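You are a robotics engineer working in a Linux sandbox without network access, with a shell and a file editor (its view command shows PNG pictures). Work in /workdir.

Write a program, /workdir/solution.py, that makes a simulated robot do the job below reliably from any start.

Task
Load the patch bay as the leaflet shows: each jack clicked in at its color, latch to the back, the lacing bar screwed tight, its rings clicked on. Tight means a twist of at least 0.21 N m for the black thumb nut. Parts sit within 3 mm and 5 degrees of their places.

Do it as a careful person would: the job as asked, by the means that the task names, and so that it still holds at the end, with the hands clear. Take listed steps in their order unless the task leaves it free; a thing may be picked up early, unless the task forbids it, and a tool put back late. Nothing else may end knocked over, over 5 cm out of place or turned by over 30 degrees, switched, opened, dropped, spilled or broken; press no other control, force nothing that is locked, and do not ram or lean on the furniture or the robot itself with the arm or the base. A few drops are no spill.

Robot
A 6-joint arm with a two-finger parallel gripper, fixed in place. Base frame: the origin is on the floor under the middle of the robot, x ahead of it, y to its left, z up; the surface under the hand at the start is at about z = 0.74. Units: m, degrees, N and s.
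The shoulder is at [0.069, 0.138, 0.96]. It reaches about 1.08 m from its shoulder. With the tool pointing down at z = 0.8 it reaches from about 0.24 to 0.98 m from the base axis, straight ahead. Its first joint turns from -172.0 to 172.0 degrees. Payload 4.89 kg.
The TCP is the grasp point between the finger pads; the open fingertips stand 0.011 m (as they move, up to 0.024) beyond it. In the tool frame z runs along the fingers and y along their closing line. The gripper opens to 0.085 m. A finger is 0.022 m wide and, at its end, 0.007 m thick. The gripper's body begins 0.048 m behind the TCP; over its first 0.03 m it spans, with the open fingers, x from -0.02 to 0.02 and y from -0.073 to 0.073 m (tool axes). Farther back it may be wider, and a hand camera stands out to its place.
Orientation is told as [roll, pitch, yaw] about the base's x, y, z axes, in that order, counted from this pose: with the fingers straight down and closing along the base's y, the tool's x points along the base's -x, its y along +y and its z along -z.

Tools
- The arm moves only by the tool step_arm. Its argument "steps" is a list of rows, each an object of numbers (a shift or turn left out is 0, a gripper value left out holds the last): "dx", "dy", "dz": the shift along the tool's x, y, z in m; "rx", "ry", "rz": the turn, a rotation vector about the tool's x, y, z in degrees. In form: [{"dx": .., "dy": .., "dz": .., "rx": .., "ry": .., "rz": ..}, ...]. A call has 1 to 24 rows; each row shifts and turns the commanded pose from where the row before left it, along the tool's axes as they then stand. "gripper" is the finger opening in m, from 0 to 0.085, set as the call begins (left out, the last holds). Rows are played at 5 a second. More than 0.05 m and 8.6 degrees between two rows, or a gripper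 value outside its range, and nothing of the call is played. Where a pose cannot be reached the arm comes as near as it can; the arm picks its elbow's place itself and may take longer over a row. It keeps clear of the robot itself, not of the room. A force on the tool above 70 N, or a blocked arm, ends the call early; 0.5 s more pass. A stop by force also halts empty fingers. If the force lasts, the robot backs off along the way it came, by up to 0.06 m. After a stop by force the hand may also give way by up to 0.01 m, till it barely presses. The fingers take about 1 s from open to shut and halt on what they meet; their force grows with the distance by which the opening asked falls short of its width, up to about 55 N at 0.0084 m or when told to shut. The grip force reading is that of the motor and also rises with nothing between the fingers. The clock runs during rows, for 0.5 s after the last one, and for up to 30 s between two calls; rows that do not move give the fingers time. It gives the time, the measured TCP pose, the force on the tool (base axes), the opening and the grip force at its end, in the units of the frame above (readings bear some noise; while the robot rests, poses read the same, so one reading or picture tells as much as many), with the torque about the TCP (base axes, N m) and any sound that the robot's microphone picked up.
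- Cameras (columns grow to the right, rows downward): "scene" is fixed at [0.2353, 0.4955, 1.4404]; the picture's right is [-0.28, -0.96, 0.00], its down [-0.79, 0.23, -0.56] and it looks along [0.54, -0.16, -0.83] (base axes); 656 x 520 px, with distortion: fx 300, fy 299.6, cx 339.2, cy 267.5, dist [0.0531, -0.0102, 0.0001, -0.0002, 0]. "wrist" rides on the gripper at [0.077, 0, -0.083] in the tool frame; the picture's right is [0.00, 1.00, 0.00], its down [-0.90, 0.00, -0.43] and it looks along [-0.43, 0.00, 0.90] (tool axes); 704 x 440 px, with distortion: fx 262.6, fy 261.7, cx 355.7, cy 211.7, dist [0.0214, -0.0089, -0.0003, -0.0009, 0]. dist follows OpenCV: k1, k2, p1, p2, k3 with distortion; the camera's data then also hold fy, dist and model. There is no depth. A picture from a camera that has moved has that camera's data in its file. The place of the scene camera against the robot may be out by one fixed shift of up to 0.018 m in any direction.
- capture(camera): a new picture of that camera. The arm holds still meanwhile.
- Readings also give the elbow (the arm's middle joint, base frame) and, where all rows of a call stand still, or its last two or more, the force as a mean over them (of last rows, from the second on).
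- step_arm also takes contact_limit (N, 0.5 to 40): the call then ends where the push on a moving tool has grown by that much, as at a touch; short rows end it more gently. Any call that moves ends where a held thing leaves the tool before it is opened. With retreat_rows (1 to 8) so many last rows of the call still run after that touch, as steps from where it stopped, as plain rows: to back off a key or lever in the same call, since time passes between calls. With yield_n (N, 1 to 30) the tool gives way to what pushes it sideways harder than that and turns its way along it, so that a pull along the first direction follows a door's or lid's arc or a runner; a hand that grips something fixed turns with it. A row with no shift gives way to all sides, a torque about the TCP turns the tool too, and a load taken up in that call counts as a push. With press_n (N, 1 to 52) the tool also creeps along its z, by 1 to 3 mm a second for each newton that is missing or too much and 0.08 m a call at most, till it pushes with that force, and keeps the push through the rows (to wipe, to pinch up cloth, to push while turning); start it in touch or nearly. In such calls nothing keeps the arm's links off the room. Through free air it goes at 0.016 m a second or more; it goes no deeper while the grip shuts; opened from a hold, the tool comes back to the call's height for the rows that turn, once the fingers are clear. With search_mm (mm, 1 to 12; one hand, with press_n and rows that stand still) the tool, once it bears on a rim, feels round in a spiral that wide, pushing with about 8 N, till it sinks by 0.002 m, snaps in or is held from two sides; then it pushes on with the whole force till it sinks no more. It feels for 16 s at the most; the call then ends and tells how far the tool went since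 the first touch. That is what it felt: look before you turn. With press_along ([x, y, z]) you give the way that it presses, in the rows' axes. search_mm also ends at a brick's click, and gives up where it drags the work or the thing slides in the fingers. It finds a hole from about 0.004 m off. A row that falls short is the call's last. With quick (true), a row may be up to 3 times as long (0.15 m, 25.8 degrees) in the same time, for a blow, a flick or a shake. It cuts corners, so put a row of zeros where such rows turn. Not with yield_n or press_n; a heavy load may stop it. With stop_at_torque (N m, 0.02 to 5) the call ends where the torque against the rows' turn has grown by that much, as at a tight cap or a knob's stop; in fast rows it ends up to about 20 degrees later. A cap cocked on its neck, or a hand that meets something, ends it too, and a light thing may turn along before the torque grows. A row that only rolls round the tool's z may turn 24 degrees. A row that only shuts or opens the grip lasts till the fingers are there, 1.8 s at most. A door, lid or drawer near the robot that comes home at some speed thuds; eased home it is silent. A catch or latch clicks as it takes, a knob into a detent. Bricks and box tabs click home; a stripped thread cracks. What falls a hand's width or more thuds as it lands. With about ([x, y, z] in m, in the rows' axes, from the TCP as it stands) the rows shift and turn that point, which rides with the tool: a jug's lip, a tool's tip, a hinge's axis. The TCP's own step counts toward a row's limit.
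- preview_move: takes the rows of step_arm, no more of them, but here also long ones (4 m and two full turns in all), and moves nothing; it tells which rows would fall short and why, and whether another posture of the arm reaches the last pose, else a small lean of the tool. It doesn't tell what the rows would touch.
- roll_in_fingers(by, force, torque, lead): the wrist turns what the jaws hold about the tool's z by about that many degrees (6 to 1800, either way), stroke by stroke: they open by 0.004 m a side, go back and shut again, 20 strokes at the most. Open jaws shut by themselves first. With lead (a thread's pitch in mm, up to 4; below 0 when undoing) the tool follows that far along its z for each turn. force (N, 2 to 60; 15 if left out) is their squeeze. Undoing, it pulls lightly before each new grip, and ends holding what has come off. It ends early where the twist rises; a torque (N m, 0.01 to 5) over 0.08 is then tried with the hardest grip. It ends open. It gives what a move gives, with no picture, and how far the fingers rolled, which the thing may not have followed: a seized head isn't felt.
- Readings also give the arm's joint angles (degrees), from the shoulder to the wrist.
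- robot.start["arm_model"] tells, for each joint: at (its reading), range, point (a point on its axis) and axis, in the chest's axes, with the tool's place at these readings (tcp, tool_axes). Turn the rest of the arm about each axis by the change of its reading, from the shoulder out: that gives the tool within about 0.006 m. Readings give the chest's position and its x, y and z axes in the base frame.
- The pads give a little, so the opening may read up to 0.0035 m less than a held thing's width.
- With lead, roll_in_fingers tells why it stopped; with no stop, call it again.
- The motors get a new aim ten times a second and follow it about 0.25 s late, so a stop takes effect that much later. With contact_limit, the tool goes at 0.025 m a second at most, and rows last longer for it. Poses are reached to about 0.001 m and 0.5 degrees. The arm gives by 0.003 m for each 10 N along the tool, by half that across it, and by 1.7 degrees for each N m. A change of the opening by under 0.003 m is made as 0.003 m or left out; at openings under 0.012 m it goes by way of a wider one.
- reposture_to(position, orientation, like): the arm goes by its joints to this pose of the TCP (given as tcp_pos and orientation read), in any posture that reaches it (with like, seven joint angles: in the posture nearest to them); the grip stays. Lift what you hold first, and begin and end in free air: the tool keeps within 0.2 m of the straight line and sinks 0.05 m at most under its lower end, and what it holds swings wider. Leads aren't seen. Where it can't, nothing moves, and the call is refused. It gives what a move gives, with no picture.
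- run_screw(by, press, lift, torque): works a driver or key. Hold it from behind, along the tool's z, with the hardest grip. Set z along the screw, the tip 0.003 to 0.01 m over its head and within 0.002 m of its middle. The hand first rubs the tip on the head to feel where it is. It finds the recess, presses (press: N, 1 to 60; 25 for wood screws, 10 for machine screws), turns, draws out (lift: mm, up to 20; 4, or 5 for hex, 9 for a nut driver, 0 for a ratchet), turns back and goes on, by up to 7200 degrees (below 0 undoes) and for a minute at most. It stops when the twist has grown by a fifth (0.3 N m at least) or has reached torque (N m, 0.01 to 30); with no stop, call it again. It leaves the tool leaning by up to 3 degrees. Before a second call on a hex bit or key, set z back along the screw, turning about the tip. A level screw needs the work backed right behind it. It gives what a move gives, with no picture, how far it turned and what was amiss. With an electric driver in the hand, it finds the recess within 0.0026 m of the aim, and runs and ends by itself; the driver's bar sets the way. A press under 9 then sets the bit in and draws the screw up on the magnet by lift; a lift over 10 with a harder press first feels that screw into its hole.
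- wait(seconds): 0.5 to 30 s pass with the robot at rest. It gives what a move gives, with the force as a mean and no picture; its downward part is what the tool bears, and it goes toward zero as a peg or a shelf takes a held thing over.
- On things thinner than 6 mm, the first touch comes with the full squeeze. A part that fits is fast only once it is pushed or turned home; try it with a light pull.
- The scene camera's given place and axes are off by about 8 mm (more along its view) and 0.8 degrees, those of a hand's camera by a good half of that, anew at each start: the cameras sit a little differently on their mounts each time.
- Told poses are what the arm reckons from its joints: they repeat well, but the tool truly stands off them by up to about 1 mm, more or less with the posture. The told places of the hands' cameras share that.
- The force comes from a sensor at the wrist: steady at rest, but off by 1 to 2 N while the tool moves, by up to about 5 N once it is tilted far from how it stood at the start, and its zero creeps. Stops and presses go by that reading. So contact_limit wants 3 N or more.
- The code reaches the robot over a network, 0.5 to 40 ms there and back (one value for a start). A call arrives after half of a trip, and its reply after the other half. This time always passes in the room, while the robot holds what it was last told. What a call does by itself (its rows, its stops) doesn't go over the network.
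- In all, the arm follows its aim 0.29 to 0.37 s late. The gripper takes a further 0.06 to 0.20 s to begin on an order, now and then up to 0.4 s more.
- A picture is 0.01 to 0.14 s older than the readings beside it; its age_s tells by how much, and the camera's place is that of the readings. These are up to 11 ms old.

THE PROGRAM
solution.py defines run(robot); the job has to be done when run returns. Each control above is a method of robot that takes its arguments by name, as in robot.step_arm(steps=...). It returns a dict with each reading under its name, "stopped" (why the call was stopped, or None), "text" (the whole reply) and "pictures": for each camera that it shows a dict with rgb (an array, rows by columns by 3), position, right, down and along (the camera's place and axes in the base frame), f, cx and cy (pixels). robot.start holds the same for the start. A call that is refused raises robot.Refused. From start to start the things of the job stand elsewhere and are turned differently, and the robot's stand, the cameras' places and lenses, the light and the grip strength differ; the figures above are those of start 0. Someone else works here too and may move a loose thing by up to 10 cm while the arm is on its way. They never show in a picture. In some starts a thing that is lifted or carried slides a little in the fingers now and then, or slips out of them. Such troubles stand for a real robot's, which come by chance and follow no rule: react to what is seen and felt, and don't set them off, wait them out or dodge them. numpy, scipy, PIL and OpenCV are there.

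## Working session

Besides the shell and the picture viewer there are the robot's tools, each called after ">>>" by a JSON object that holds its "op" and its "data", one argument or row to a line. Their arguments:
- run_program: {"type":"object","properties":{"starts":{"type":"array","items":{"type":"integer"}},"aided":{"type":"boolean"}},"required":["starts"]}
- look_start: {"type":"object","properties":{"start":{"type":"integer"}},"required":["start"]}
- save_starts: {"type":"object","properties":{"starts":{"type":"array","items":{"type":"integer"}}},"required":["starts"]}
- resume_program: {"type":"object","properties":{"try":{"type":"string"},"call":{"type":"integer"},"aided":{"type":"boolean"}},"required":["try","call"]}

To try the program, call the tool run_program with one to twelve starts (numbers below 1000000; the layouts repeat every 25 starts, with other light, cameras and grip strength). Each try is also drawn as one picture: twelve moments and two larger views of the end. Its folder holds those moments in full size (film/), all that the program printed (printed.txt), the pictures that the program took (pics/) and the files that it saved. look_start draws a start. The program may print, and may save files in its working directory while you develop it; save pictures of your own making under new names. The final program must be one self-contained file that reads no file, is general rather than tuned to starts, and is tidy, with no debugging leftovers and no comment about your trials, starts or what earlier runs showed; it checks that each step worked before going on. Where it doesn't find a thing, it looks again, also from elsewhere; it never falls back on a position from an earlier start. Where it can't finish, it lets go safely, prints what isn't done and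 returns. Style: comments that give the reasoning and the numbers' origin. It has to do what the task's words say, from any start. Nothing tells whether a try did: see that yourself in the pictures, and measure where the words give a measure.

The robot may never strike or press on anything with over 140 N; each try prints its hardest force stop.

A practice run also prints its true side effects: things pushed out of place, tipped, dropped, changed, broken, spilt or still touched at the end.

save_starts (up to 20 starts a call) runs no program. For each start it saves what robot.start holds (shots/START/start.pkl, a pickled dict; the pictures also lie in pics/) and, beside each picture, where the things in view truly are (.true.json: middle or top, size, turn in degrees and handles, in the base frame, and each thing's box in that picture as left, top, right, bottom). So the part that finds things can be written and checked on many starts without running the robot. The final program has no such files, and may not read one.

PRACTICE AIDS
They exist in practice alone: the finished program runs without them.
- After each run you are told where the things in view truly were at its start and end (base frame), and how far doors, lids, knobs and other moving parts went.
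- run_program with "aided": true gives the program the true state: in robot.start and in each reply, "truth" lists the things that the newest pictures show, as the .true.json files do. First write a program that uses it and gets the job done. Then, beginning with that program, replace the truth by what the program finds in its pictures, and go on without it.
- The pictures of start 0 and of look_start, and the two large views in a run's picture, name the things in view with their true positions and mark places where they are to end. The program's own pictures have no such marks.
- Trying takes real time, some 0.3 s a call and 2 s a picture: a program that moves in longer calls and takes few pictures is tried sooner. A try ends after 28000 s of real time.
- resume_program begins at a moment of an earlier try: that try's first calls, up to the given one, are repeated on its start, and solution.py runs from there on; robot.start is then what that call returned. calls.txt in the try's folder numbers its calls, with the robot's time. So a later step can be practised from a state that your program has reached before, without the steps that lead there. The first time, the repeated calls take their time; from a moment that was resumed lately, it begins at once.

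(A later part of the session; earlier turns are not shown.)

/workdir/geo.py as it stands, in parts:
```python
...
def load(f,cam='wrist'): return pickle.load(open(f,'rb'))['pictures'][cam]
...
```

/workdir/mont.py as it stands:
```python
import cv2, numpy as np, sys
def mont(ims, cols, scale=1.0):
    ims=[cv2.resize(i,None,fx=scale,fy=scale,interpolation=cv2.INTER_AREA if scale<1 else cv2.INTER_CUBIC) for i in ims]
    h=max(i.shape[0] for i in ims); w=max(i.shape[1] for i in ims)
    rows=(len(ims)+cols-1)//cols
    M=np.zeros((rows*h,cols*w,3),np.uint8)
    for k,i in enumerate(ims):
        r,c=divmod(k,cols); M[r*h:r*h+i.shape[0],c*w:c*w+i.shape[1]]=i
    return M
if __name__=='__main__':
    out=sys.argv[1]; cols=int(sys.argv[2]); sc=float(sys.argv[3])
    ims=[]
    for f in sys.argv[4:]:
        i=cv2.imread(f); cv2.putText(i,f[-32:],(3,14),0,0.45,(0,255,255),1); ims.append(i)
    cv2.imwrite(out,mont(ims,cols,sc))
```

```bash
cd /workdir; cat src/p2_arm.py src/p3_view.py
```

```text
# ----------------------------------------------------------------------------------------- arm

PAD_HALF = 11     # half the width of a finger


def fingertip(opening):
    """How far the fingertips stand beyond the TCP; the linkage swings them out as they shut."""
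    return float(np.interp(opening, (0, 20, 40, 60, 85), (23.1, 23.5, 21.8, 18.2, 10)))


@lru_cache(maxsize=None)
def hand_model(opening):
    """The hand as balls (x, y, z, radius) in the tool frame; the fingers as bare points."""
    tip, gap = fingertip(opening), opening / 2
    balls = []
    for side in (-1, 1):
        # Distance from the tip and thickness there: a finger thickens behind its pad.
        for back, thick in ((0, 7), (4, 7), (8, 11), (14, 12), (20, 13), (26, 14), (32, 16)):
            balls += [(x, side * (gap + y), tip - back, 0) for x in np.linspace(-11, 11, 5)
                      for y in ((0, thick / 2, thick) if back == 0 else (0, thick))]
        knuckle, elbow = np.array([gap + 14, tip - 46]), np.array([51 + opening / 8, -52])
        for y, z in np.linspace(knuckle, elbow, 4):
            balls += [(x, side * y, z, 14) for x in (-7, 7)]
        balls += [(0, side * 45, -75, 22), (-42, side * 10, -98, 22), (-42, side * 10, -118, 22),
                  (78, side * 4, -85, 17), (86, side * 4, -102, 19)]    # link, plug box, camera
    balls += [(0, 0, -84, 38), (0, 0, -115, 42), (55, 0, -115, 22), (0, 0, -150, 48),
              (0, 0, -195, 50)]
    return np.array(balls, float)


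class Arm:
    """Moves the hand through poses, and knows what the joints can reach."""

    def __init__(self, robot):
        self.robot, self.reply = robot, robot.start
        self.opening = 1000 * self.reply["width"]
        self.aim = self.measured      # rows count from the commanded pose, which is never told
        self.pose = np.r_[self.aim.origin, self.aim.yaw, self.reply["orientation"][1]]
        model = self.reply["arm_model"]
        at = 1000 * np.array(model["point"])[[0, 1, 3, 4, 5, 6]]
        across = np.array(model["axis"][1])
        tcp = 1000 * np.array(model["tcp"])
        wrist = np.r_[tcp[:2], at[4, 2]]      # the model is given with the tool pointing down

        def span(a, b):
            return np.linalg.norm(np.cross(b - a, across))

        self.shoulder = at[0] + 1000 * np.array(self.reply["chest position"])
        self.sideways = (wrist - at[0]) @ across
        self.upper, self.fore = span(at[1], at[2]), span(at[2], at[3])
        self.wrist_link, self.hand_length = span(at[3], wrist), wrist[2] - tcp[2]
        self.roll_limit = model["range"][6][1] - 4

    @property
    def measured(self):
        axes = Rotation.from_euler("xyz", self.reply["orientation"], degrees=True).as_matrix()
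        return Frame(axes @ tool_axes(0, 0), 1000 * np.array(self.reply["tcp_pos"]))

    @property
    def width(self):
        return 1000 * self.reply["width"]

    def azimuth(self, place):
        return bearing(place[:3] - self.shoulder)

    def radius(self, place):
        return level_distance(place, self.shoulder)

    def unwound(self, pose):
        """The same pose, with its yaw in the turn that the last joint can take."""
        centre = self.azimuth(pose) - 10
        return np.r_[pose[:3], centre + wrap(pose[3] - centre), pose[4]]

    def links(self, pose):
        """Balls round wrist and forearm at a pose (elbow up), or None if it is out of reach."""
        axes = tool_axes(pose[3], pose[4])
        wrist = pose[:3] - self.hand_length * axes[:, 2] - self.shoulder
        if math.hypot(*wrist[:2]) < 2 * self.sideways:
            return None
        swing = bearing(wrist) - math.degrees(math.asin(self.sideways / math.hypot(*wrist[:2])))
        out, across = heading(swing), heading(swing + 90)
        inward = np.cross(across, axes[:, 2])
        inward /= np.linalg.norm(inward)
        roll = math.degrees(math.atan2(-inward @ axes[:, 1], inward @ axes[:, 0]))
        roll = swing - pose[3] + wrap(roll - swing + pose[3])
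        joint = wrist + self.wrist_link * inward
        end = joint - self.sideways * across
        span = np.linalg.norm(end)
        bend = (span ** 2 - self.upper ** 2 - self.fore ** 2) / (2 * self.upper * self.fore)
        # The elbow stays 8 degrees short of straight, and 20 short of its folded stop.
        if not -0.8 < bend < 0.99 or abs(roll) > self.roll_limit:
            return None
        rise = math.asin(end[2] / span) + math.acos(
            (span ** 2 + self.upper ** 2 - self.fore ** 2) / (2 * span * self.upper))
        elbow = self.upper * (math.cos(rise) * out + math.sin(rise) * UP)
        centres = np.vstack([wrist, joint, (joint + end) / 2, np.linspace(end, elbow, 6)[:4]])
        return np.c_[centres + self.shoulder, np.full(len(centres), 65)]

    def call(self, rows, **options):
        """Plays rows, and keeps the idea of the commanded pose in step with the readings."""
        self.reply = self.robot.step_arm(steps=rows, **options)
        now = self.measured
        shift = now.origin - self.aim.origin
        twist = Rotation.from_matrix(now.axes @ self.aim.axes.T).as_rotvec(degrees=True)
        # The arm sticks within about 0.7 mm and 0.4 degrees of its aim: only more than that
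        # shows that the controller has moved the aim.
        stopped = bool(self.reply["stopped"])
        shift *= 1 if np.linalg.norm(shift) > 1.5 else (0.5, 0.5, 1) if stopped else 0.25
        twist *= 1 if np.linalg.norm(twist) > 0.8 else 0.25
        self.aim = Frame(turn(twist, 1) @ self.aim.axes, self.aim.origin + shift)
        return self.reply

    def move(self, *poses, step=44, angle=7.5, settle=1, **options):
        """Goes straight through the poses. Tells whether a touch ended the move."""
        dense = between([self.pose, *poses], step, angle)
        dense += dense[-1:] * settle
        while dense:
            batch, dense, rows = dense[:24], dense[24:], []
            for frame in map(tool_frame, batch):
                row = self.aim.inverse() @ frame
                values = np.r_[row.origin / 1000,
                               Rotation.from_matrix(row.axes).as_rotvec(degrees=True)]
                rows.append(dict(zip(("dx", "dy", "dz", "rx", "ry", "rz"), values.tolist())))
                self.aim = frame
            self.pose = batch[-1]
            stopped = self.call(rows, **options)["stopped"]
            if stopped or np.linalg.norm(self.measured.origin - self.pose[:3]) > 8:
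                self.adopt()
                if stopped and ("force on the tool changed" in stopped or "torque grew" in stopped):
                    return True
                raise Trouble(f"the move ended early ({stopped or 'it fell short'})")
        return False

    def adopt(self):
        """Takes the place where the hand has ended up as the pose to go on from."""
        self.pose = np.r_[self.aim.origin, self.pose[3] + wrap(self.aim.yaw - self.pose[3]),
                          self.reply["orientation"][1]]

    def feel(self, pose, force):
        """Goes slowly to a pose, and stops at a touch of that force."""
        return self.move(pose, step=5 if force > 4 else 2.5, contact_limit=force)

    def press(self, force, rows=3, **options):
        """Presses along the fingers where the hand stands. Tells whether a click was heard."""
        self.call([{}] * rows, press_n=force, **options)
        self.adopt()
        return any(word in str(self.reply.get("heard")) for word in ("snap", "click"))

    def grip(self, opening):
        self.call([{}], gripper=opening / 1000)
        self.opening = round(self.width)
        return self.width


# ------------------------------------------------------------------------------------ pictures

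# Colours are judged by log(R/G) and log(B/G) relative to the table's wood, which takes out the
# light, the camera's cast and the shadows. In that plane each plastic lies along a ray from the
# wood: the ray's direction and tolerance, and how far out a pixel is surely of that colour.
HUES = {"red": (15, 27, 0.32), "orange": (-47, 29, 0.32), "yellow": (-94, 17, 0.30),
        "green": (180, 28, 0.28), "blue": (120, 24, 0.58)}
GREY = heading(118)[:2]     # white, cream, metal and black lie on blue's ray, at 0.1 to 0.4


def log_colour(rgb, floor=1):
    logs = np.log(cv2.GaussianBlur(rgb, (0, 0), 0.6) + floor)
    return logs[..., ::2] - logs[..., 1:2], logs.mean(2)


def wood_colour(views):
    """The wood's chroma: the warmest of the large, even areas in the pictures."""
    chroma = np.vstack([log_colour(v.rgb)[0][v.clear & (v.rgb.min(2) > 40)] for v in views])
    counts, reds, blues = np.histogram2d(*chroma.T, bins=100, range=[(-1, 1), (-1, 1)])
    counts = cv2.blur(counts, (5, 5)) * 25 / len(chroma)
    peaks = np.argwhere((counts > 0.06) & (counts == cv2.dilate(counts, np.ones((7, 7)))))
    i, j = max(peaks, key=lambda peak: peak[0] - peak[1])
    return np.median(chroma[np.abs(chroma - (reds[i], blues[j])).max(1) < 0.07], axis=0)


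def grown(mask, pixels):
    size = 2 * int(pixels) + 1
    return cv2.dilate(np.float32(mask), cv2.getStructuringElement(cv2.MORPH_ELLIPSE, (size, size)))


def peak(scores):
    """The best score of a map, and its place (column, row) to a fraction of a cell."""
    _, best, _, (col, row) = cv2.minMaxLoc(scores)
    place = np.array([col, row], float)
    for k, (line, i) in enumerate(((scores[row], col), (scores[:, col], row))):
        if 0 < i < len(line) - 1:
            place[k] += (line[i - 1] - line[i + 1]) / (2 * (line[i - 1] + line[i + 1]) - 4 * best - 1e-9)
    return best, place


class View:
    """One wrist picture, freed of the lens's distortion, with the camera's place."""

    def __init__(self, picture, tool, opening, mount):
        self.lens = np.array([[picture["f"], 0, picture["cx"]],
                              [0, picture.get("fy", picture["f"]), picture["cy"]], [0, 0, 1]])
        self.size = picture["rgb"].shape[1::-1]
        maps = cv2.initUndistortRectifyMap(self.lens, np.array(picture.get("dist", [0.0] * 5)),
                                           None, self.lens, self.size, cv2.CV_32FC1)
        self.rgb = cv2.remap(picture["rgb"], *maps, cv2.INTER_CUBIC,
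                             borderMode=cv2.BORDER_REPLICATE).astype(np.float32)
        self.told = Frame(np.transpose([picture[k] for k in ("right", "down", "along")]),
                          1000 * np.array(picture["position"]))
        self.tool, self.opening = tool, opening
        self.set_mount(mount)

    def set_mount(self, mount):
        """Applies the camera's offset from its told place, and marks what the hand hides."""
        self.camera = self.told @ mount
        tip, gap = fingertip(self.opening), self.opening / 2
        edge = [(PAD_HALF, tip), (-PAD_HALF, tip), (-PAD_HALF, tip - 37), (-20, -30)]
        slot = self.project(self.tool @ ([(x, -gap, z) for x, z in edge]
                                         + [(x, gap, z) for x, z in edge[::-1]]))
        self.clear = np.zeros(self.size[::-1], bool)        # the rows above the fingertips
        self.clear[:int(slot[:, 1].min()) - 5] = True
        self.slot = np.zeros(self.size[::-1], np.uint8)     # and what shows between the fingers
        cv2.fillPoly(self.slot, [np.int32(np.round(slot))], 1)
        self.slot[:int(slot[:, 1].min()) - 1] = 1

    def project(self, points, camera=None):
        camera = camera or self.camera
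        rays = (np.asarray(points, float) - camera.origin) @ camera.axes @ self.lens.T
        return rays[..., :2] / np.maximum(rays[..., 2:], 1)

    def on_plane(self, pixel, height):
        ray = self.camera.axes @ np.linalg.solve(self.lens, np.r_[pixel, 1])
        return self.camera.origin + ray * (height - self.camera.origin[2]) / min(ray[2], -1e-3)

    def pixel_size(self, point):
        return max((point - self.camera.origin) @ self.camera.axes[:, 2], 1) / self.lens[0, 0]

    def shows(self, points, margin=3):
        """Whether all the points lie in the part of the picture that the hand leaves free."""
        pixels = self.project(points)
        limit = np.array([self.size[0], self.clear[:, 0].sum()]) - margin
        return bool((pixels > margin).all() and (pixels < limit).all())

    def covered(self, solids):
        """The pixels that these convex solids cover."""
        mask = np.zeros(self.size[::-1], np.uint8)
        for solid in solids:
            pixels = np.clip(np.round(self.project(solid)), -3e4, 3e4)
            cv2.fillConvexPoly(mask, cv2.convexHull(np.int32(pixels)), 1)
        return mask

    def flatten(self, image, frame, half, cell):
        """An image as it falls on a frame's x-y plane: columns along x and rows along y."""
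        xs, ys = (np.arange(-round(h / cell), round(h / cell) + 1) * cell for h in half)
        pixels = self.project(frame @ np.dstack([*np.meshgrid(xs, ys), np.zeros((len(ys), len(xs)))]))
        return cv2.remap(np.float32(image), np.float32(np.clip(pixels, -9, 9999)), None,
                         cv2.INTER_LINEAR)

    def sort_colours(self, wood):
        """Gives each pixel its share, 0 to 1, of each colour class."""
        balanced = self.rgb * np.float32(np.exp([-wood[0], 0, -wood[1]]))
        self.tint = balanced[..., ::2] - balanced[..., 1:2]     # nil on wood, and blurs linearly
        # The floor of 6 grey levels keeps the grain in dark places from passing for colour.
        chroma, light = log_colour(balanced, floor=6)
        near = self.clear & (np.abs(chroma).max(2) < 0.07)

        def local_wood(values):     # sheen and shade change slowly across the table
            small = [cv2.GaussianBlur(cv2.resize(np.float32(v), None, fx=1 / 8, fy=1 / 8,
                                                 interpolation=cv2.INTER_AREA), (0, 0), 4)
                     for v in (values * near, near)]
            overall = np.median(values[near]) if near.any() else np.median(values)
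            return cv2.resize((small[0] + 0.01 * overall) / (small[1] + 0.01), self.size)

        if near.sum() > 2000:
            chroma = chroma - np.dstack([local_wood(chroma[..., k]) for k in (0, 1)])
        self.light = light - local_wood(light)
        strength = np.linalg.norm(chroma, axis=2)
        hue = np.degrees(np.arctan2(chroma[..., 1], chroma[..., 0]))
        self.shares = {}
        for name, (direction, tolerance, sure) in HUES.items():
            own = strength * (np.abs(wrap(hue - direction)) < tolerance)
            core = grown(own * (own > sure), 2)
            # An edge pixel mixes plastic and wood: its share is its colour against its neighbours'.
            self.shares[name] = np.where(core > 0, np.minimum(own / (0.75 * np.clip(core, sure, 0.9)), 1), 0)
        plain = grown(sum(self.shares.values()) > 0.5, 1) == 0
        grey = ramp(chroma @ GREY, 0.035, 0.13) * plain
        darkness = ramp(-self.light, 0.45, 0.7)
        self.shares["pale"] = grey * (1 - darkness)
        self.shares["dark"] = np.maximum(grey * darkness, ramp(-self.light, 0.75, 1.15) * plain)
        self.wood = np.clip(1 - sum(self.shares.values()), 0, 1)
```

```bash
cd /workdir; cat src/p4_find.py; cat off.py; cat cal0.py
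```

```text
# ---------------------------------------------------------------------- finding the fixed things

def best_layout(view, plane, zones, reach, angles, cell):
    """Slides and turns a layout over a level plane; gives its best score and its frame there.

    A zone is (map, weight, x, y, length, depth): the map's mean over that rectangle counts with
    that weight.
    """
    extent = max(math.hypot(abs(x) + dx / 2, abs(y) + dy / 2) for _, _, x, y, dx, dy in zones)
    maps = {id(z[0]): z[0] for z in zones}
    maps = {k: view.flatten(m, plane, (reach + extent,) * 2, cell) for k, m in maps.items()}
    size, inner = next(iter(maps.values())).shape, round(reach / cell)
    middle, results = size[0] // 2, []
    for angle in angles:
        warp = cv2.getRotationMatrix2D((middle, middle), angle, 1)
        turned = {k: cv2.warpAffine(m, warp, size) for k, m in maps.items()}
        total = 0
        for image, weight, x, y, length, depth in zones:
            mean = cv2.blur(turned[id(image)], (int(length / cell) | 1, int(depth / cell) | 1))
            total = total + weight * cv2.getRectSubPix(mean, (2 * inner + 1,) * 2,
                                                       (middle + x / cell, middle + y / cell))
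        score, place = peak(total)
        axes = turn(UP, angle)
        results.append((score, plane @ Frame(axes, axes @ np.r_[(place - inner) * cell, 0])))
    return max(results, key=lambda result: result[0])


def spot_panel(view, table):
    """The panel's rough frame, by its look: a coloured strip with a dark plate behind it."""
    colour = sum(view.shares[name] for name in ("blue", "yellow", "red", "green")) * view.clear
    dark = view.shares["dark"] * view.clear
    zones = [(colour, 1, 0, 0, 288, 18), (colour, -1, 0, -24, 288, 14), (dark, 0.5, 0, 37, 280, 24),
             (colour, -0.5, -160, 0, 24, 18), (colour, -0.5, 160, 0, 24, 18)]
    plane = Frame(origin=view.on_plane((view.size[0] / 2, 110), table + STRIP_TOP))
    _, frame = best_layout(view, plane, zones, 330, range(0, 360, 6), 5)
    score, frame = best_layout(view, frame, zones, 15, np.arange(-5, 5.5), 2)
    # Ten of the twelve cells are coloured, so a panel in full view scores near 1.
    return frame.moved(-STRIP_TOP * UP) if score > 0.7 and view.shows(frame @ box(150, 11, 0)) else None


def strip_marks(view, panel, reach):
    """Pairs of a cell's middle on the panel and the pixel where it shows, by its colour edges."""
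    cell, marks = 0.4, []
    inner, side, end = round(reach / cell), round(PITCH / 2 / cell), round(STRIP_DEPTH / 2 / cell)
    for x in CELLS:
        plane = panel @ Frame(origin=(x, 0, STRIP_TOP))
        if not view.shows(plane @ box(PITCH / 2 + 3, STRIP_DEPTH / 2 + 3, 0)) \
                or np.linalg.norm(plane.origin - view.camera.origin) > 1.5 * (view.camera.origin - plane.origin)[2]:
            continue
        flat = view.flatten(view.tint, plane, np.array([side, end]) * cell + inner * cell, cell)
        flat = cv2.GaussianBlur(flat, (0, 0), 1.5)
        dy, dx = (np.linalg.norm(g, axis=2) for g in np.gradient(flat, axis=(0, 1)))
        upright, level = np.zeros((2, 2 * end + 1, 2 * side + 1), np.float32)
        upright[5:-5, [0, -1]] = level[[0, -1], 5:-5] = 1
        _, place = peak(cv2.matchTemplate(dx, upright, cv2.TM_CCORR)
                        + cv2.matchTemplate(dy, level, cv2.TM_CCORR))
        marks.append(((x, 0, STRIP_TOP), view.project(plane @ np.r_[(place - inner) * cell, 0])))
    return marks


def adjust(sightings, panel):
    """The camera's mount and the panel's frame that best explain the marks in all the views."""
    def frames(values):
        return (Frame(turn(values[:3], 1), values[3:6]),
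                Frame(turn(UP, panel.yaw + values[6]), panel.origin + values[7:]))

    def misses(values):
        mount, frame = frames(values)
        pixels = [(view.project(frame @ [m[0] for m in marks], view.told @ mount)
                   - [m[1] for m in marks]).ravel() for view, marks in sightings if marks]
        # While there are few views, the mount leans to zero by its stated 0.5 degrees and 5 mm.
        return np.r_[np.concatenate(pixels), 0.3 * values[:3] / 0.5, 0.3 * values[3:6] / 5]

    fit = least_squares(misses, np.zeros(10), loss="soft_l1", f_scale=0.4)
    return (*frames(fit.x), np.median(np.abs(fit.fun)))


def strip_colours(view, panel):
    """The kind of jack that each cell of the strip asks for."""
    names = []
    for x in CELLS:
        plane = panel @ Frame(origin=(x, 0, STRIP_TOP))
        names.append(max(JACK_ORDER, key=lambda name: view.flatten(
            view.shares[KINDS[name][1][0]], plane, (9, 8), 1).mean()))
    return names


def spot_leaflet(view, panel):
    """The leaflet's frame and a score, by the corners and the lower edge of its white sheet."""
    pale, wood = view.shares["pale"] * view.clear, view.wood * view.clear
    zones = [(pale, 1, 0, 9, 400, 10), (wood, 1, 0, -9, 400, 10)]
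    for side in (-1, 1):
        zones += [(pale, 0.25, side * (LEAFLET_HALF - 14), 10, 16, 12),
                  (wood, 0.25, side * (LEAFLET_HALF + 18), 6, 16, 12)]
    return best_layout(view, panel @ Frame(origin=(0, 240, 0)), zones, 260, range(-30, 31, 2), 4)


def spot_bar(view, plane, reach, angles):
    """The bar's frame and a score, by its look: a pale band with wood round it."""
    pale, wood = view.shares["pale"] * view.clear, view.wood * view.clear
    zones = [(pale, 1, 0, 0, 350, 10)]
    for side in (-1, 1):
        zones += [(wood, 0.3, 0, side * 15, 350, 8), (wood, 0.2, side * 187, 0, 10, 10)]
    score, frame = best_layout(view, plane.moved(BAR.high[2] * UP), zones, reach, angles, 3)
    return score, frame.moved(-BAR.high[2] * UP)


def dark_dot(view, plane, radius, reach):
    """The middle of a dark dot on a light face, near the plane's origin; None if none shows."""
    cell = 0.25
    if not view.shows(plane @ box(radius + reach, radius + reach, 0)):
        return None
    rim, inner = round((radius + 2.2) / cell), round(reach / cell)
    flat = view.flatten(view.rgb[..., 2], plane, ((rim + inner) * cell,) * 2, cell)
    distance = np.hypot(*np.mgrid[-rim:rim + 1, -rim:rim + 1]) * cell
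    score, place = peak(cv2.matchTemplate(flat, np.float32(ramp(distance, radius - 1, radius + 1)),
                                          cv2.TM_CCOEFF_NORMED))
    return plane @ np.r_[(place - inner) * cell, 0] if score > 0.6 else None


# ---------------------------------------------------------------------- finding the loose parts

class Outline:
    """Compares a part's outline with the colours of a picture, in a window round a point."""

    def __init__(self, view, name, point, usable):
        self.view, self.name, (self.shape, colours, _) = view, name, KINDS[name]
        self.grain = view.pixel_size(point)
        self.radius = np.linalg.norm(self.shape.high - self.shape.low) / 2
        corners = view.project(point + box(*[0.8 * self.radius + 6] * 3))
        self.corner = np.clip(corners.min(0), 0, np.array(view.size) - 8).astype(int)
        far = np.clip(corners.max(0), self.corner + 8, view.size).astype(int)
        self.window = np.s_[self.corner[1]:far[1], self.corner[0]:far[0]]
        self.share = np.minimum(sum(view.shares[c][self.window] for c in colours), 1)
        # Only its own colour speaks for the part and only wood against it. Anything else may be
        # its dark mouth, a shaded face or a thing in front of it, and counts little.
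        known = np.minimum(self.share + view.wood[self.window], 1)
        self.weight = np.float32((0.15 + 0.85 * known) * usable[self.window])
        self.splits = np.cumsum([len(piece) for piece in self.shape.pieces])[:-1]

    def draw(self, frame, fine=4):
        pixels = (self.view.project(frame @ self.shape.points) - self.corner + 0.5) * fine - 0.5
        image = np.zeros(np.array(self.share.shape) * fine, np.uint8)
        for piece in np.split(np.int32(np.clip(pixels * 16, -1e6, 1e6)), self.splits):
            cv2.fillConvexPoly(image, cv2.convexHull(piece), 255, shift=4)
        image = cv2.resize(image, self.share.shape[::-1], interpolation=cv2.INTER_AREA)
        return cv2.GaussianBlur(np.float32(image) / 255, (0, 0), 0.7)

    def misses(self, frame):
        return (np.sqrt(self.weight) * (self.draw(frame) - self.share)).ravel()

    def cost(self, frame):
        """The area, in square mm, by which outline and colour disagree."""
        return float((self.misses(frame) ** 2).sum()) * self.grain ** 2

    def match(self, frame):
        """Overlap over union in and closely round the outline; 0 if most of it is hidden."""
        drawn = self.draw(frame)
        weight = self.weight * grown(drawn > 0.5, 1 + 3 / self.grain)
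        if (self.weight * drawn).sum() < 0.45 * drawn.sum() + 1:
            return 0.0
        return float((weight * np.minimum(drawn, self.share)).sum()
                     / (weight * np.maximum(drawn, self.share)).sum())

    def refine(self, frame, slides=(X, Y), spins=(UP,)):
        """Gauss-Newton over these shifts and turns; a unit of each is about half a pixel."""
        def nudged(start, units):
            for axis, amount in zip(spins, units[len(slides):]):
                start = start.turned(axis, amount * 45 * self.grain / self.radius,
                                     start @ self.shape.middle)
            return start.moved(0.5 * self.grain * units[:len(slides)] @ np.array(slides))

        count = len(slides) + len(spins)
        for _ in range(8):
            now = self.misses(frame)
            slopes = np.array([self.misses(nudged(frame, unit)) - now for unit in np.eye(count)])
            units = np.clip(-np.linalg.solve(slopes @ slopes.T + 0.3 * np.eye(count), slopes @ now),
                            -4, 4)
            frame = nudged(frame, units)
            if np.abs(units).max() < 0.1:
                break
        return frame

    def search(self, point, floor):
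        """Tries every way of lying and every heading near a point. Gives (cost, frame), best first."""
        shape, view = self.shape, self.view
        gain = cv2.copyMakeBorder(self.weight * np.float32(2 * self.share - 1),
                                  *[round(9 / self.grain)] * 4, cv2.BORDER_CONSTANT)
        pixel, found = view.project(point), []
        for index, rest in enumerate(shape.rests):
            spins = shape.period > 0 or abs(rest[2, 2]) < 0.5
            tries = []
            for angle in range(0, shape.period or 360, 12) if abs(rest[2, 2]) > 0.5 else range(0, 360, 12):
                frame = resting(shape, turn(UP, angle) @ rest, point, floor)
                height = (frame @ shape.middle)[2]
                frame = frame.moved(view.on_plane(pixel, height) - frame @ shape.middle)
                scores = cv2.matchTemplate(gain, self.draw(frame, 2), cv2.TM_CCORR)
                score, place = peak(scores)
                aim = view.on_plane(pixel + place - scores.shape[0] // 2, height)
                tries.append((score, angle, frame.moved(aim - frame @ shape.middle)))
                if not spins:
                    break
            tries.sort(key=lambda t: -t[0])
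            # An outline also fits fairly well end for end, so the best other heading is kept too.
            rival = [t for t in tries if abs(wrap(t[1] - tries[0][1])) > 50][:1]
            # The ways of lying that come only from a fall have to fit clearly better.
            found += [(t[0] * self.grain ** 2, 25 * (index >= shape.usual), spins, t[2])
                      for t in tries[:1] + rival]
        found.sort(key=lambda f: f[1] - f[0])
        fits = [(extra, self.refine(frame, spins=(UP,) * spins)) for _, extra, spins, frame in found[:5]]
        return sorted(((self.cost(frame) + extra, frame) for extra, frame in fits), key=lambda f: f[0])
import pickle, numpy as np, cv2, glob, json
import main as M
from main import *
from mont import mont
def he0():
    h=np.load('/workdir/he0.npy'); return Frame(cv2.Rodrigues(h[:3])[0],1000*h[3:])
def tool_of(r): return Frame(Rotation.from_euler("xyz", r["orientation"], degrees=True).as_matrix()@tool_axes(0,0),1000*np.array(r['tcp_pos']))
def oldview(f,mount=None):
    r=pickle.load(open(f,'rb')); q=r.get('prev',r)
    return View(r['pictures']['wrist'],tool_of(q),1000*q['width'],mount or Frame())
COL={'red':(0,0,255),'orange':(0,140,255),'yellow':(0,255,255),'green':(0,200,0),'blue':(255,60,0),'pale':(255,255,255),'dark':(200,0,200)}
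def cls(v):
    im=sum(v.shares[k][...,None]*np.array(c) for k,c in COL.items()); im=im.clip(0,255); im[v.slot==0]*=0.5
    return im.astype('u1')
def bgr(v): return np.ascontiguousarray(v.rgb[...,::-1].clip(0,255).astype('u1'))
from geo import *
import sys
from scipy.optimize import least_squares
P=[load(f'runs/006_start0/P{k}.pkl') for k in range(19)]
def cor(p,he):
    p=dict(p); R=Rc(p); p['position']=p['position']+R@he[3:6]; R=R@cv2.Rodrigues(he[:3])[0]
    p['right'],p['down'],p['along']=R.T; return p
def frame(x):
    c,s=np.cos(x[3]),np.sin(x[3]); return x[:3],np.array([c,s,0]),np.array([-s,c,0])
x=np.r_[0.6118,0.4005,0.752,-np.pi/2,0,0,0,-0.0025,0.004,-0.003]
x[4:]=np.load('he0.npy')
res=0.0003
def strip(p,x):
    o,eu,ev=frame(x); return ortho(cor(p,x[4:10]),o,eu,-ev,1100,140,res).astype('f4')
ref=strip(P[0],x)
for it in range(4):
    obs=[]
    for i,p in enumerate(P):
        S=strip(p,x); o,eu,ev=frame(x)
        for k in range(12):
            u=(k-5.5)*0.024; c=int(round(550+u/res)); u=(c-550)*res
            T=ref[70-32:70+33,c-44:c+45]; W=S[70-52:70+53,c-64:c+65]
            m=cv2.matchTemplate(W,T,cv2.TM_CCOEFF_NORMED); _,mx,_,(a,b)=cv2.minMaxLoc(m)
            if mx<0.85 or not(0<a<40 and 0<b<40): continue
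            da=(m[b,a-1]-m[b,a+1])/(2*(m[b,a-1]-2*mx+m[b,a+1])); db=(m[b-1,a]-m[b+1,a])/(2*(m[b-1,a]-2*mx+m[b+1,a]))
            X=o+eu*(u+(a+da-20)*res)-ev*(b+db-20)*res
            uv=proj(cor(p,x[4:10]),X)[0]
            if 8<uv[0]<696 and 8<uv[1]<430: obs.append((i,u,*uv))
    obs=np.array(obs)
    def f(y,w=0.3):
        o,eu,ev=frame(y); r=[]
        for i,p in enumerate(P):
            m=obs[obs[:,0]==i]
            if len(m):
                d=y[11+6*i:17+6*i] if len(y)>11 else np.zeros(6)
                r.append((proj(cor(p,y[4:10]+d),o+m[:,1:2]*eu*y[10])-m[:,2:]).ravel())
        if len(y)>11: r.append((y[11:].reshape(-1,6)*np.r_[[0.2/np.radians(0.03)]*3,[0.2/0.0003]*3]).ravel())
        return np.concatenate(r)
    s=least_squares(f,np.r_[x[:10],1],loss='soft_l1',f_scale=0.5,x_scale=1e-3); x=s.x[:10]
    print(len(obs),np.round(x[:3],4),np.degrees(x[3:7]).round(3),(x[7:]*1000).round(2),s.x[10],'rms',np.sqrt(np.mean(s.fun**2)))
    ref=np.median([strip(P[k],x) for k in (0,1,2,3,4,6,7,12,13)],axis=0).astype('f4')
s=least_squares(f,np.r_[s.x,np.zeros(6*len(P))],x_scale=1e-3); y=s.x
print(np.round(y[:3],4),np.degrees(y[3:7]).round(3),(y[7:10]*1000).round(2),y[10],'rms',np.sqrt(np.mean(s.fun[:2*len(obs)]**2)))
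d=y[11:].reshape(-1,6); print(np.degrees(d[:,:3]).std(0),d[:,3:].std(0)*1000)
np.save('he0.npy',y[4:10]); np.save('cal0.npy',y)
cv2.imwrite('v/a.png',cv2.resize(ref,None,fx=1.7,fy=1.7))
```

View /workdir/start0/pics/000_scene.png

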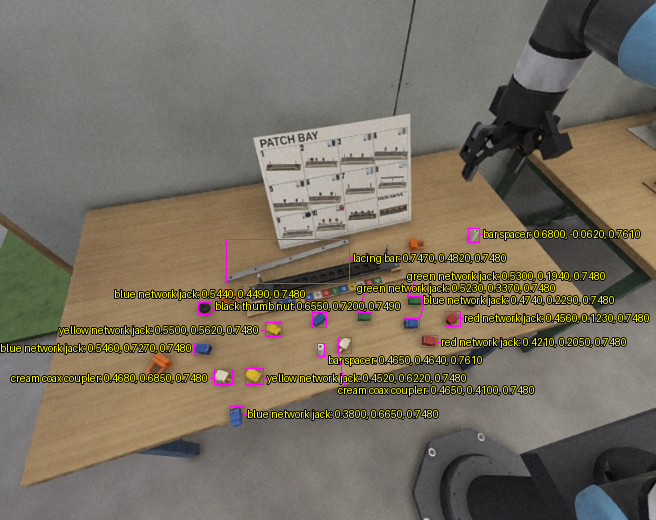

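View /workdir/start0/pics/000_wrist.png

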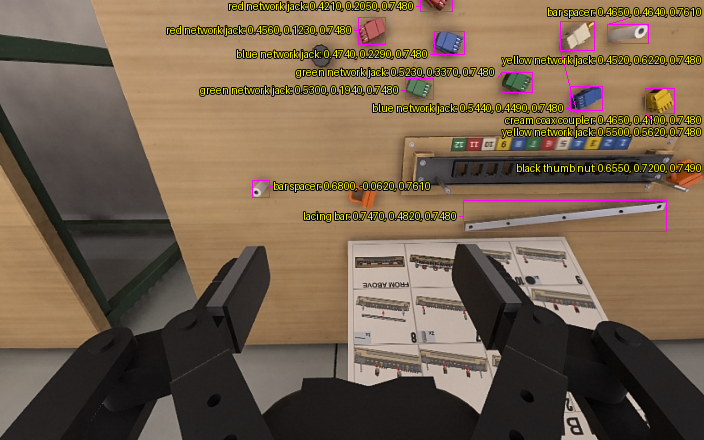

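```bash
cd /workdir; ls runs; ls runs/012_start0 | head -20; cat dev.py; cat solution.py
```

```text
002_start1
003_start0
004_start0
005_start0
006_start0
007_start1
007_start11
007_start2
007_start5
007_start6
007_start8
008_start0
009_start0
010_start0
011_start0
012_start0
013_start0
014_start0
015_start0
016_start0
017_start0
018_start0
019_start0
b00.pkl
b00.png
b01.pkl
b01.png
b10.pkl
b10.png
b11.pkl
b11.png
b2.pkl
b2.png
b3.pkl
b3.png
b4.pkl
b4.png
b4s.pkl
b4s.png
b5.pkl
b5.png
b6.pkl
b6.png
import numpy as np, cv2, math, pickle, os
from scipy.spatial.transform import Rotation as Rot
R0=np.diag([-1.,1.,-1.])
def rotm(v): return cv2.Rodrigues(np.asarray(v,float))[0]
def rotv(R): return Rot.from_matrix(R).as_rotvec()
def R_of(o): return Rot.from_euler('xyz',o,degrees=True).as_matrix()@R0
def tool(yaw,pitch=0): return R_of([0,pitch,yaw])
def hdg(a): return np.array([math.cos(math.radians(a)),math.sin(math.radians(a)),0.])
CAM_P=np.array([0.077,0,-0.083]); CAM_A=np.array([-0.4307,0,0.9025])
class Kin:
    def __init__(s,start):
        m=start['arm_model']; k=[0,1,3,4,5,6]; s.k=k
        c=np.array(start['chest position'])
        s.q0=np.radians(np.array(m['at'])[k]); s.lim=np.radians(np.array(m['range'])[k])
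        s.pt=np.array(m['point'])[k]+c; s.ax=np.array(m['axis'])[k]; s.ax/=np.linalg.norm(s.ax,axis=1,keepdims=True)
        s.p0=np.array(m['tcp'])+c; s.R0=np.array(m['tool_axes']).T
    def fk(s,q):
        R=np.eye(3);t=np.zeros(3);P=[];W=[]
        for i in range(6):
            P.append(R@s.pt[i]+t);W.append(R@s.ax[i])
            Ri=rotm(s.ax[i]*(q[i]-s.q0[i])); t=t+R@(s.pt[i]-Ri@s.pt[i]); R=R@Ri
        return R@s.p0+t,R@s.R0,np.array(P),np.array(W)
class A:
    def __init__(s,robot):
        s.r=robot; s.last=robot.start; s.p=np.array(s.last['tcp_pos']); o=s.last['orientation']
        s.R=R_of(o); s.yaw=o[2]; s.pitch=o[1]
    def pose(s): return np.array(s.last['tcp_pos']),R_of(s.last['orientation'])
    def rep(s,tag=''):
        r=s.last; p,R=s.pose()
        snd=[l for l in r['text'].split('\n') if 'sound' in l or 'heard' in l]
        print(tag,r['time'],r['tcp_pos'],'e',np.round((p-s.p)*1000,1),r['orientation'],'F',r['force'],'T',r['torque'],'w',r['width'],r['grasp_force'],(r['stopped'] or '')[:70],snd or '')
    def go(s,p,yaw=None,pitch=None,lin=0.045,ang=8,hold=0,tag=None,**k):
        p=np.array(p,float); yaw=s.yaw if yaw is None else yaw; pitch=s.pitch if pitch is None else pitch
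        n=max(1,math.ceil(np.linalg.norm(p-s.p)/lin-1e-6),math.ceil(math.hypot(yaw-s.yaw,pitch-s.pitch)/ang))
        rows=[];pp,R=s.p,s.R
        for i in range(1,n+1):
            pn=s.p+(p-s.p)*i/n; Rn=tool(s.yaw+(yaw-s.yaw)*i/n,s.pitch+(pitch-s.pitch)*i/n)
            d=R.T@(pn-pp); r=np.degrees(rotv(R.T@Rn))
            rows.append(dict(zip(('dx','dy','dz','rx','ry','rz'),map(float,[*d,*r])))); pp,R=pn,Rn
        rows+=[{}]*hold
        p0=s.p
        s.p,s.R,s.yaw,s.pitch=p,R,yaw,pitch
        while rows:
            s.last=s.r.step_arm(steps=rows[:24],**k); rows=rows[24:]
            if s.last['stopped']:
                d=(p-p0)/max(np.linalg.norm(p-p0),1e-9); s.p=p0+d*((s.pose()[0]-p0)@d); break
        if not s.last['stopped'] and not k.get('press_n') and np.linalg.norm(s.last['force'])<5:
            pm,Rm=s.pose(); e=rotv(Rm@s.R.T)
            s.R=rotm(e*(1 if np.linalg.norm(e)>0.01 else 0.25))@s.R
            if np.linalg.norm(pm-s.p)>0.003: s.rep('off')
            s.p=s.p+(pm-s.p)*(1 if np.linalg.norm(pm-s.p)>0.0013 else 0.25)
        if tag is not None: s.rep(tag)
        return s.last
    def by(s,d,**k): return s.go(s.p+np.array(d,float),**k)
    def grip(s,w,n=1,tag=None):
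        s.last=s.r.step_arm(steps=[{}]*n,gripper=w)
        if tag: s.rep(tag)
    def snap(s,name,cam='wrist'):
        r=s.r.capture(camera=cam); p=r['pictures'][cam]
        cv2.imwrite(name+'.png',p['rgb'][...,::-1]); pickle.dump({**r,'prev':s.last},open(name+'.pkl','wb'))
        return p
    def view(s,name,t,dist,yaw,pitch,off=12):
        # target appears off degrees above the optical axis
        R=tool(yaw,pitch); a=math.radians(25.5-off)
        p=np.array(t)-dist*(R@[-math.sin(a),0,math.cos(a)])-R@CAM_P
        s.go(p,yaw,pitch,hold=1); s.snap(name)
O=np.array([0.6116,0.4003,0.74]); PA=-89.93; EU=hdg(PA); EV=hdg(PA+90); EZ=np.array([0,0,1.])
def W(u,v,z): return O+(u*EU+v*EV+z*EZ)/1000
def tr(a,name,near):
    t=[x for x in a.last.get('truth',[]) if name in x['name']]
    if t: print('   truth',min(t,key=lambda x:np.linalg.norm(np.array(x['centre'])[:2]-near[:2])))
import geo
def corr(p):
    p=dict(p); he=np.load('/workdir/he0.npy'); R=geo.Rc(p); p['position']=p['position']+R@he[3:]; R=R@rotm(he[:3]); p['right'],p['down'],p['along']=R.T; return p
def disc(p,c,z,r,sign):
    im=geo.ortho(corr(p),[c[0],c[1],z],[1,0,0],[0,1,0],400,400,0.00015).astype('f4')[...,0]
    n=int(r/0.00015)+15; y,x=np.mgrid[-n:n+1,-n:n+1]; d=np.hypot(x,y)*0.00015
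    T=(sign*np.tanh((r-d)/0.0004)*np.exp(-((r-d)/0.0012)**2)).astype('f4')
    m=cv2.matchTemplate(im,T,cv2.TM_CCORR); _,mx,_,(a,b)=cv2.minMaxLoc(m)
    return np.array([c[0]+(a+n-200)*0.00015,c[1]+(b+n-200)*0.00015,z])
def LL(a): return np.round(np.array([EU,EV,EZ])@(a.pose()[0]-O)*1000,1)
def short(r): return {k:v for k,v in r.items() if k not in('text','truth','joint angles','elbow','chest position','chest axes','pictures','tcp_pos','grasp_force','mean force')}
import sys; sys.path.insert(0,'/workdir')
from dev import *
def run(robot):
    a=A(robot); a.yaw=90; a.pitch=0; a.R=tool(90,0)
    def S(tag,r): a.last=r; d=short(r); d.pop("joints allow a turn about the tool's z of",0); print(tag,LL(a),list(d.values())); return r
    for u,v in [(100,50.3),(100,50.0),(99,50.2),(101,50.2),(98,50.2),(101.5,49.2)]:
        a.by([0,0,0.010]); a.go(W(u,v,121),hold=1); l=LL(a); a.by([0,0,-0.016],lin=0.002,contact_limit=4,hold=1); print(l,LL(a),a.last['force'],a.last.get('heard')); 
    r=S('search',robot.step_arm(steps=[{}]*3,press_n=30,search_mm=2))
    if not r.get('heard'): r=S('search',robot.step_arm(steps=[{}]*3,press_n=30,search_mm=3))
    for n in (40,48):
        if r.get('heard'): break
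        r=S('press',robot.step_arm(steps=[{}]*5,press_n=n))
    a.snap('a')
    S('press',robot.step_arm(steps=[{}]*5,press_n=2))
    S('pull',robot.step_arm(steps=[{'dz':-0.002}]*1+[{}]*2))
    S('pull',robot.step_arm(steps=[{'dz':-0.002}]*1+[{}]*2))
    S('open',robot.step_arm(steps=[{}],gripper=0.036))
    a.p,a.R=a.pose(); a.by([0,0,0.06]); a.view('b',W(100,50,90),0.14,0,-35)
```

```bash
cd /workdir; cat > t1.py <<'E'
import pickle,json,glob,numpy as np
for s in range(20):
    st=pickle.load(open(f'shots/{s}/start.pkl','rb')); p=st['pictures']['scene']
    o=np.array(p['position']); a=np.array(p['along']); h=o+a*(0.74-o[2])/a[2]
    sh=np.array(st['arm_model']['point'][0])+st['chest position']
    T={}
    for f in glob.glob(f'shots/{s}/**/*.true.json',recursive=True):
        j=json.load(open(f))
        L=j if isinstance(j,list) else j.get('things',j)
        for t in L:
            c=t.get('middle') or t.get('top'); T[(t['name'],tuple(c))]=np.array(c)
    az=lambda c:np.degrees(np.arctan2(*(c-sh)[1::-1])); r=lambda c:np.hypot(*(c-sh)[:2])
    A=[az(c) for k,c in T.items()]; R=[r(c) for c in T.values()]
    print(s,'aim az %.0f r %.2f'%(az(h),r(h)),'rel az %.0f..%.0f'%(min(A)-az(h),max(A)-az(h)),'r %.2f..%.2f'%(min(R),max(R)),len(T),'tcp',st['tcp_pos'],'az %.0f'%az(np.array(st['tcp_pos'])), st['orientation'])
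print(st['arm_model']['range']); print(set(k[0] for k in T))
E
python t1.py
```

```text
Traceback (most recent call last):
  File "/workdir/t1.py", line 11, in <module>
    c=t.get('middle') or t.get('top'); T[(t['name'],tuple(c))]=np.array(c)
                                                    ~~~~~^^^
TypeError: 'NoneType' object is not iterable
```

```bash
cd /workdir; f=$(find shots/3 -name '*.true.json' | head -1); head -c 900 $f; sed -i "s/t.get('middle') or t.get('top')/t['centre']/" t1.py; python t1.py
```

```text
{"time_s": 0.0, "things": [{"name": "lacing bar", "centre": [0.749, 0.344, 0.748], "size": [0.356, 0.015, 0.016], "yaw": 89.0, "tilt": 0, "foot_top_z": [0.74, 0.756], "box": [448, 215, 682, 231]}, {"name": "bar spacer", "centre": [0.723, 0.745, 0.761], "size": [0.015, 0.015, 0.042], "yaw": -166.0, "tilt": 0, "foot_top_z": [0.74, 0.782]}, {"name": "bar spacer", "centre": [0.471, 0.019, 0.761], "size": [0.015, 0.015, 0.042], "yaw": 103.0, "tilt": 0, "foot_top_z": [0.74, 0.782], "box": [350, -18, 365, 12]}, {"name": "blue network jack", "centre": [0.547, 0.239, 0.748], "size": [0.017, 0.023, 0.033], "yaw": 57.0, "tilt": 90, "foot_top_z": [0.74, 0.757], "box": [517, 62, 553, 94]}, {"name": "blue network jack", "centre": [0.495, 0.589, 0.748], "size": [0.017, 0.023, 0.033], "yaw": 156.0, "tilt": 90, "foot_top_z": [0.74, 0.757]}, {"name": "yellow network jack", "centre": [0.482, 0.436, 0.748],0 aim az 30 r 0.73 rel az -36..34 r 0.41..0.93 16 tcp [0.5963, 0.1001, 1.0937] az 11 [0.0, 0.0, 0.0]
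1 aim az 29 r 0.38 rel az -31..27 r 0.46..0.80 16 tcp [0.543, 0.1392, 1.046] az 16 [0.1, -0.1, 0.1]
2 aim az 96 r 0.27 rel az -44..6 r 0.42..0.98 16 tcp [0.1649, 0.5698, 1.0285] az 80 [-0.1, -0.1, 0.0]
3 aim az 35 r 1.32 rel az -44..21 r 0.39..1.00 16 tcp [0.629, 0.0171, 1.0238] az 2 [-0.1, 0.0, 0.0]
4 aim az 25 r 0.93 rel az -32..29 r 0.48..0.98 16 tcp [0.5465, 0.0332, 1.0715] az 4 [0.0, 0.0, 0.0]
5 aim az 57 r 0.43 rel az -17..40 r 0.48..0.79 16 tcp [0.1298, 0.4549, 1.0293] az 81 [0.0, 0.0, 0.0]
6 aim az 68 r 0.55 rel az -36..35 r 0.44..0.95 16 tcp [0.036, 0.5186, 1.0797] az 93 [0.0, 0.0, 0.1]
7 aim az 107 r 0.73 rel az -71..-16 r 0.44..0.98 16 tcp [0.2488, 0.4793, 1.025] az 68 [-0.1, 0.1, -0.1]
8 aim az 28 r 0.78 rel az -21..29 r 0.52..1.05 16 tcp [0.6274, -0.0434, 1.0352] az -4 [0.0, -0.1, -0.1]
9 aim az 92 r 0.55 rel az -56..5 r 0.44..0.86 16 tcp [0.0089, 0.4469, 1.0841] az 97 [-0.1, 0.0, 0.2]
10 aim az 7 r 0.95 rel az -6..43 r 0.51..1.00 16 tcp [0.5774, -0.0168, 1.0949] az -2 [0.0, -0.1, -0.1]
11 aim az 10 r 0.83 rel az -8..46 r 0.54..0.95 16 tcp [0.3975, 0.1685, 1.1199] az 27 [0.0, 0.0, 0.0]
12 aim az 24 r 0.58 rel az 8..73 r 0.52..0.86 16 tcp [0.4046, 0.2554, 1.0766] az 37 [0.0, 0.0, 0.0]
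13 aim az 95 r 1.37 rel az -62..-0 r 0.50..0.93 16 tcp [0.1776, 0.4892, 1.047] az 77 [0.0, 0.0, 0.0]
14 aim az 60 r 0.53 rel az -26..26 r 0.46..0.95 16 tcp [0.2253, 0.5134, 1.1223] az 72 [0.0, 0.1, 0.0]
15 aim az 53 r 1.51 rel az -54..-3 r 0.53..0.99 16 tcp [0.6162, -0.129, 1.1103] az -13 [0.0, 0.0, 0.0]
16 aim az 37 r 0.22 rel az -28..20 r 0.40..0.86 16 tcp [0.5468, 0.1236, 1.0583] az 14 [0.0, 0.0, 0.0]
17 aim az 45 r 0.44 rel az -48..18 r 0.39..0.81 16 tcp [0.4799, 0.2203, 1.0718] az 28 [0.0, 0.0, 0.0]
18 aim az 25 r 0.15 rel az -25..46 r 0.36..0.73 16 tcp [0.5673, -0.1169, 1.1063] az -13 [0.0, 0.0, 0.0]
19 aim az 20 r 0.76 rel az -28..32 r 0.44..0.94 16 tcp [0.5554, -0.1648, 1.0396] az -18 [0.0, 0.0, 0.0]
[[-170.0, 170.0], [-95.0, 112.0], [0.0, 0.0], [2.0, 164.0], [-66.0, 273.0], [-170.0, 170.0], [-175.0, 175.0]]
{'bar spacer', 'blue network jack', 'green network jack', 'lacing bar', 'black thumb nut', 'yellow network jack', 'cream coax coupler', 'red network jack'}
```

```bash
cd /workdir; cat runs/011_start0/printed.txt | cut -c1-200 | head -40; head -c 1500 runs/011_start0/calls.txt; ls runs/011_start0 runs/010_start0 | head -80
```

```text
spacer [0.46485 0.46505 0.782  ]
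at 7.6 [0.465, 0.4658, 0.7858] e [0.1 0.6 0.2] [-0.1, 0.0, 0.0] F [0.8, -0.3, 0.0] T [0.01, 0.11, 0.01] w 0.0296 0.0  
grip 9.1 [0.465, 0.4658, 0.7859] e [0.1 0.6 0.3] [-0.1, 0.0, 0.0] F [0.9, 0.1, 0.6] T [-0.02, 0.13, 0.0] w 0.0148 54.9  
over 13.6 [0.6613, 0.5687, 0.885] e [-0.1  0.1  0.4] [0.1, 0.1, 0.0] F [0.5, -0.2, 0.2] T [0.04, 0.05, 0.0] w 0.0148 54.5  
touch 15.7 [0.6617, 0.569, 0.8727] e [0.2 0.3 0.1] [0.1, 0.1, 0.0] F [0.9, -0.3, -0.2] T [0.02, 0.08, -0.01] w 0.0148 54.4  
[-168.6   50.3  132.7]
down 19.1 [0.6613, 0.5689, 0.8175] e [-0.2  0.2  0. ] [0.1, 0.1, 0.0] F [0.7, -0.2, 0.9] T [0.06, 0.03, 0.01] w 0.0148 54.3 stopped in row 14: the force on the tool changed by as much as was ask 
[-168.5   49.9   77.5]
open 20.4 [0.6613, 0.5689, 0.8175] e [-0.2  0.2  0. ] [0.1, 0.1, 0.0] F [0.4, -0.3, 0.3] T [0.04, 0.03, 0.0] w 0.0296 0.1  
   truth {'name': 'bar spacer', 'centre': [0.662, 0.568, 0.793], 'size': [0.015, 0.015, 0.042], 'yaw': -88.0, 'tilt': 0, 'foot_top_z': [0.772, 0.814]}
spacer [ 0.68015 -0.06065  0.782  ]
at 29.1 [0.6797, -0.0604, 0.7854] e [-0.3  0.2 -0.1] [0.0, 0.1, -0.1] F [0.5, -0.1, 0.4] T [0.0, 0.04, 0.01] w 0.0296 0.0  
grip 30.6 [0.6797, -0.0604, 0.7855] e [-0.3  0.2  0. ] [0.0, 0.1, -0.1] F [1.0, -0.1, 0.0] T [0.01, 0.1, 0.01] w 0.0148 55.0  
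over 35.5 [0.6613, 0.2324, 0.8856] e [-0.5 -0.2  0.8] [0.0, 0.1, -0.1] F [0.9, 0.2, 0.3] T [-0.02, 0.1, 0.01] w 0.0148 55.4  
touch 37.6 [0.6611, 0.2324, 0.8726] e [-0.5 -0.1 -0.1] [0.0, 0.1, -0.1] F [0.8, -0.7, 0.6] T [0.1, 0.11, 0.0] w 0.0148 55.1  
[168.   49.3 132.6]
down 41.0 [0.6619, 0.2325, 0.8175] e [ 0.3 -0.   0. ] [0.0, 0.1, -0.1] F [1.3, -0.1, 0.3] T [0.0, 0.13, -0.02] w 0.0148 54.5 stopped in row 14: the force on the tool changed by as much as was ask 
[167.9  50.1  77.5]
open 42.3 [0.6619, 0.2325, 0.8175] e [ 0.3 -0.   0. ] [0.0, 0.0, -0.1] F [1.3, 0.0, 0.0] T [-0.01, 0.17, -0.02] w 0.0304 0.0  
   truth {'name': 'bar spacer', 'centre': [0.662, 0.232, 0.793], 'size': [0.015, 0.015, 0.042], 'yaw': -142.0, 'tilt': 0, 'foot_top_z': [0.772, 0.814]}
off 45.8 [0.7508, 0.5021, 0.8588] e [ -50.3 -146.9   20.6] [0.2, 16.1, 0.0] F [1.1, -0.7, 0.5] T [0.06, 0.11, -0.03] w 0.0304 0.2  
hole [0.72725 0.6505  0.75   ]
off 46.8 [0.7497, 0.5046, 0.8584] e [   2.7 -144.4   -5.3] [0.3, 16.0, 0.0] F [0.9, -0.8, -0.2] T [0.11, 0.09, -0.06] w 0.0304 0.1  
hole [0.7274  0.65065 0.75   ]
Traceback (most recent call last):
  File "solution.py", line 20, in run
    a.view(f'b{k}{j}',[*c,0.75],0.20,yaw,pitch); p=pickle.load(open(f'b{k}{j}.pkl','rb'))['pictures']['wrist']
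    ~~~~~~^^^^^^^^^^^^^^^^^^^^^^^^^^^^^^^^^^^^^
  File "/workdir/dev.py", line 66, in view
    s.go(p,yaw,pitch,hold=1); s.snap(name)
    ~~~~^^^^^^^^^^^^^^^^^^^^
  File "/workdir/dev.py", line 44, in go
    s.last=s.r.step_arm(steps=rows[:24],**k); rows=rows[24:]
           ~~~~~~~~~~~~^^^^^^^^^^^^^^^^^^^^^
1 1.7 s step_arm
2 4.8 s step_arm
3 4.8 s capture
4 6.3 s step_arm
5 7.6 s step_arm
6 7.6 s capture
7 9.1 s step_arm
8 9.1 s capture
9 10.4 s step_arm
10 10.4 s capture
11 12.3 s step_arm
12 13.6 s step_arm
13 13.6 s capture
14 15.7 s step_arm
15 19.1 s step_arm
16 19.1 s capture
17 20.4 s step_arm
18 21.5 s step_arm
19 21.5 s capture
20 22.4 s step_arm
21 26.3 s step_arm
22 26.3 s capture
23 27.8 s step_arm
24 29.1 s step_arm
25 29.1 s capture
26 30.6 s step_arm
27 30.6 s capture
28 31.9 s step_arm
29 31.9 s capture
30 34.2 s step_arm
31 35.5 s step_arm
32 35.5 s capture
33 37.6 s step_arm
34 41.0 s step_arm
35 41.0 s capture
36 42.3 s step_arm
37 43.4 s step_arm
38 43.4 s capture
39 45.8 s step_arm
40 45.8 s capture
41 46.8 s step_arm
42 46.8 s capture
runs/010_start0:
a0.pkl
a0.png
a1.pkl
a1.png
calls.txt
film
film.png
pics
printed.txt
solution.py

runs/011_start0:
b00.pkl
b00.png
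b01.pkl
b01.png
calls.txt
film
film.png
pics
printed.txt
s0a.pkl
s0a.png
s0b.pkl
s0b.png
s0c.pkl
s0c.png
s0d.pkl
s0d.png
s0e.pkl
s0e.png
s0f.pkl
s0f.png
s0g.pkl
s0g.png
s1a.pkl
s1a.png
s1b.pkl
s1b.png
s1c.pkl
s1c.png
s1d.pkl
s1d.png
s1e.pkl
s1e.png
s1f.pkl
s1f.png
s1g.pkl
s1g.png
solution.py
```

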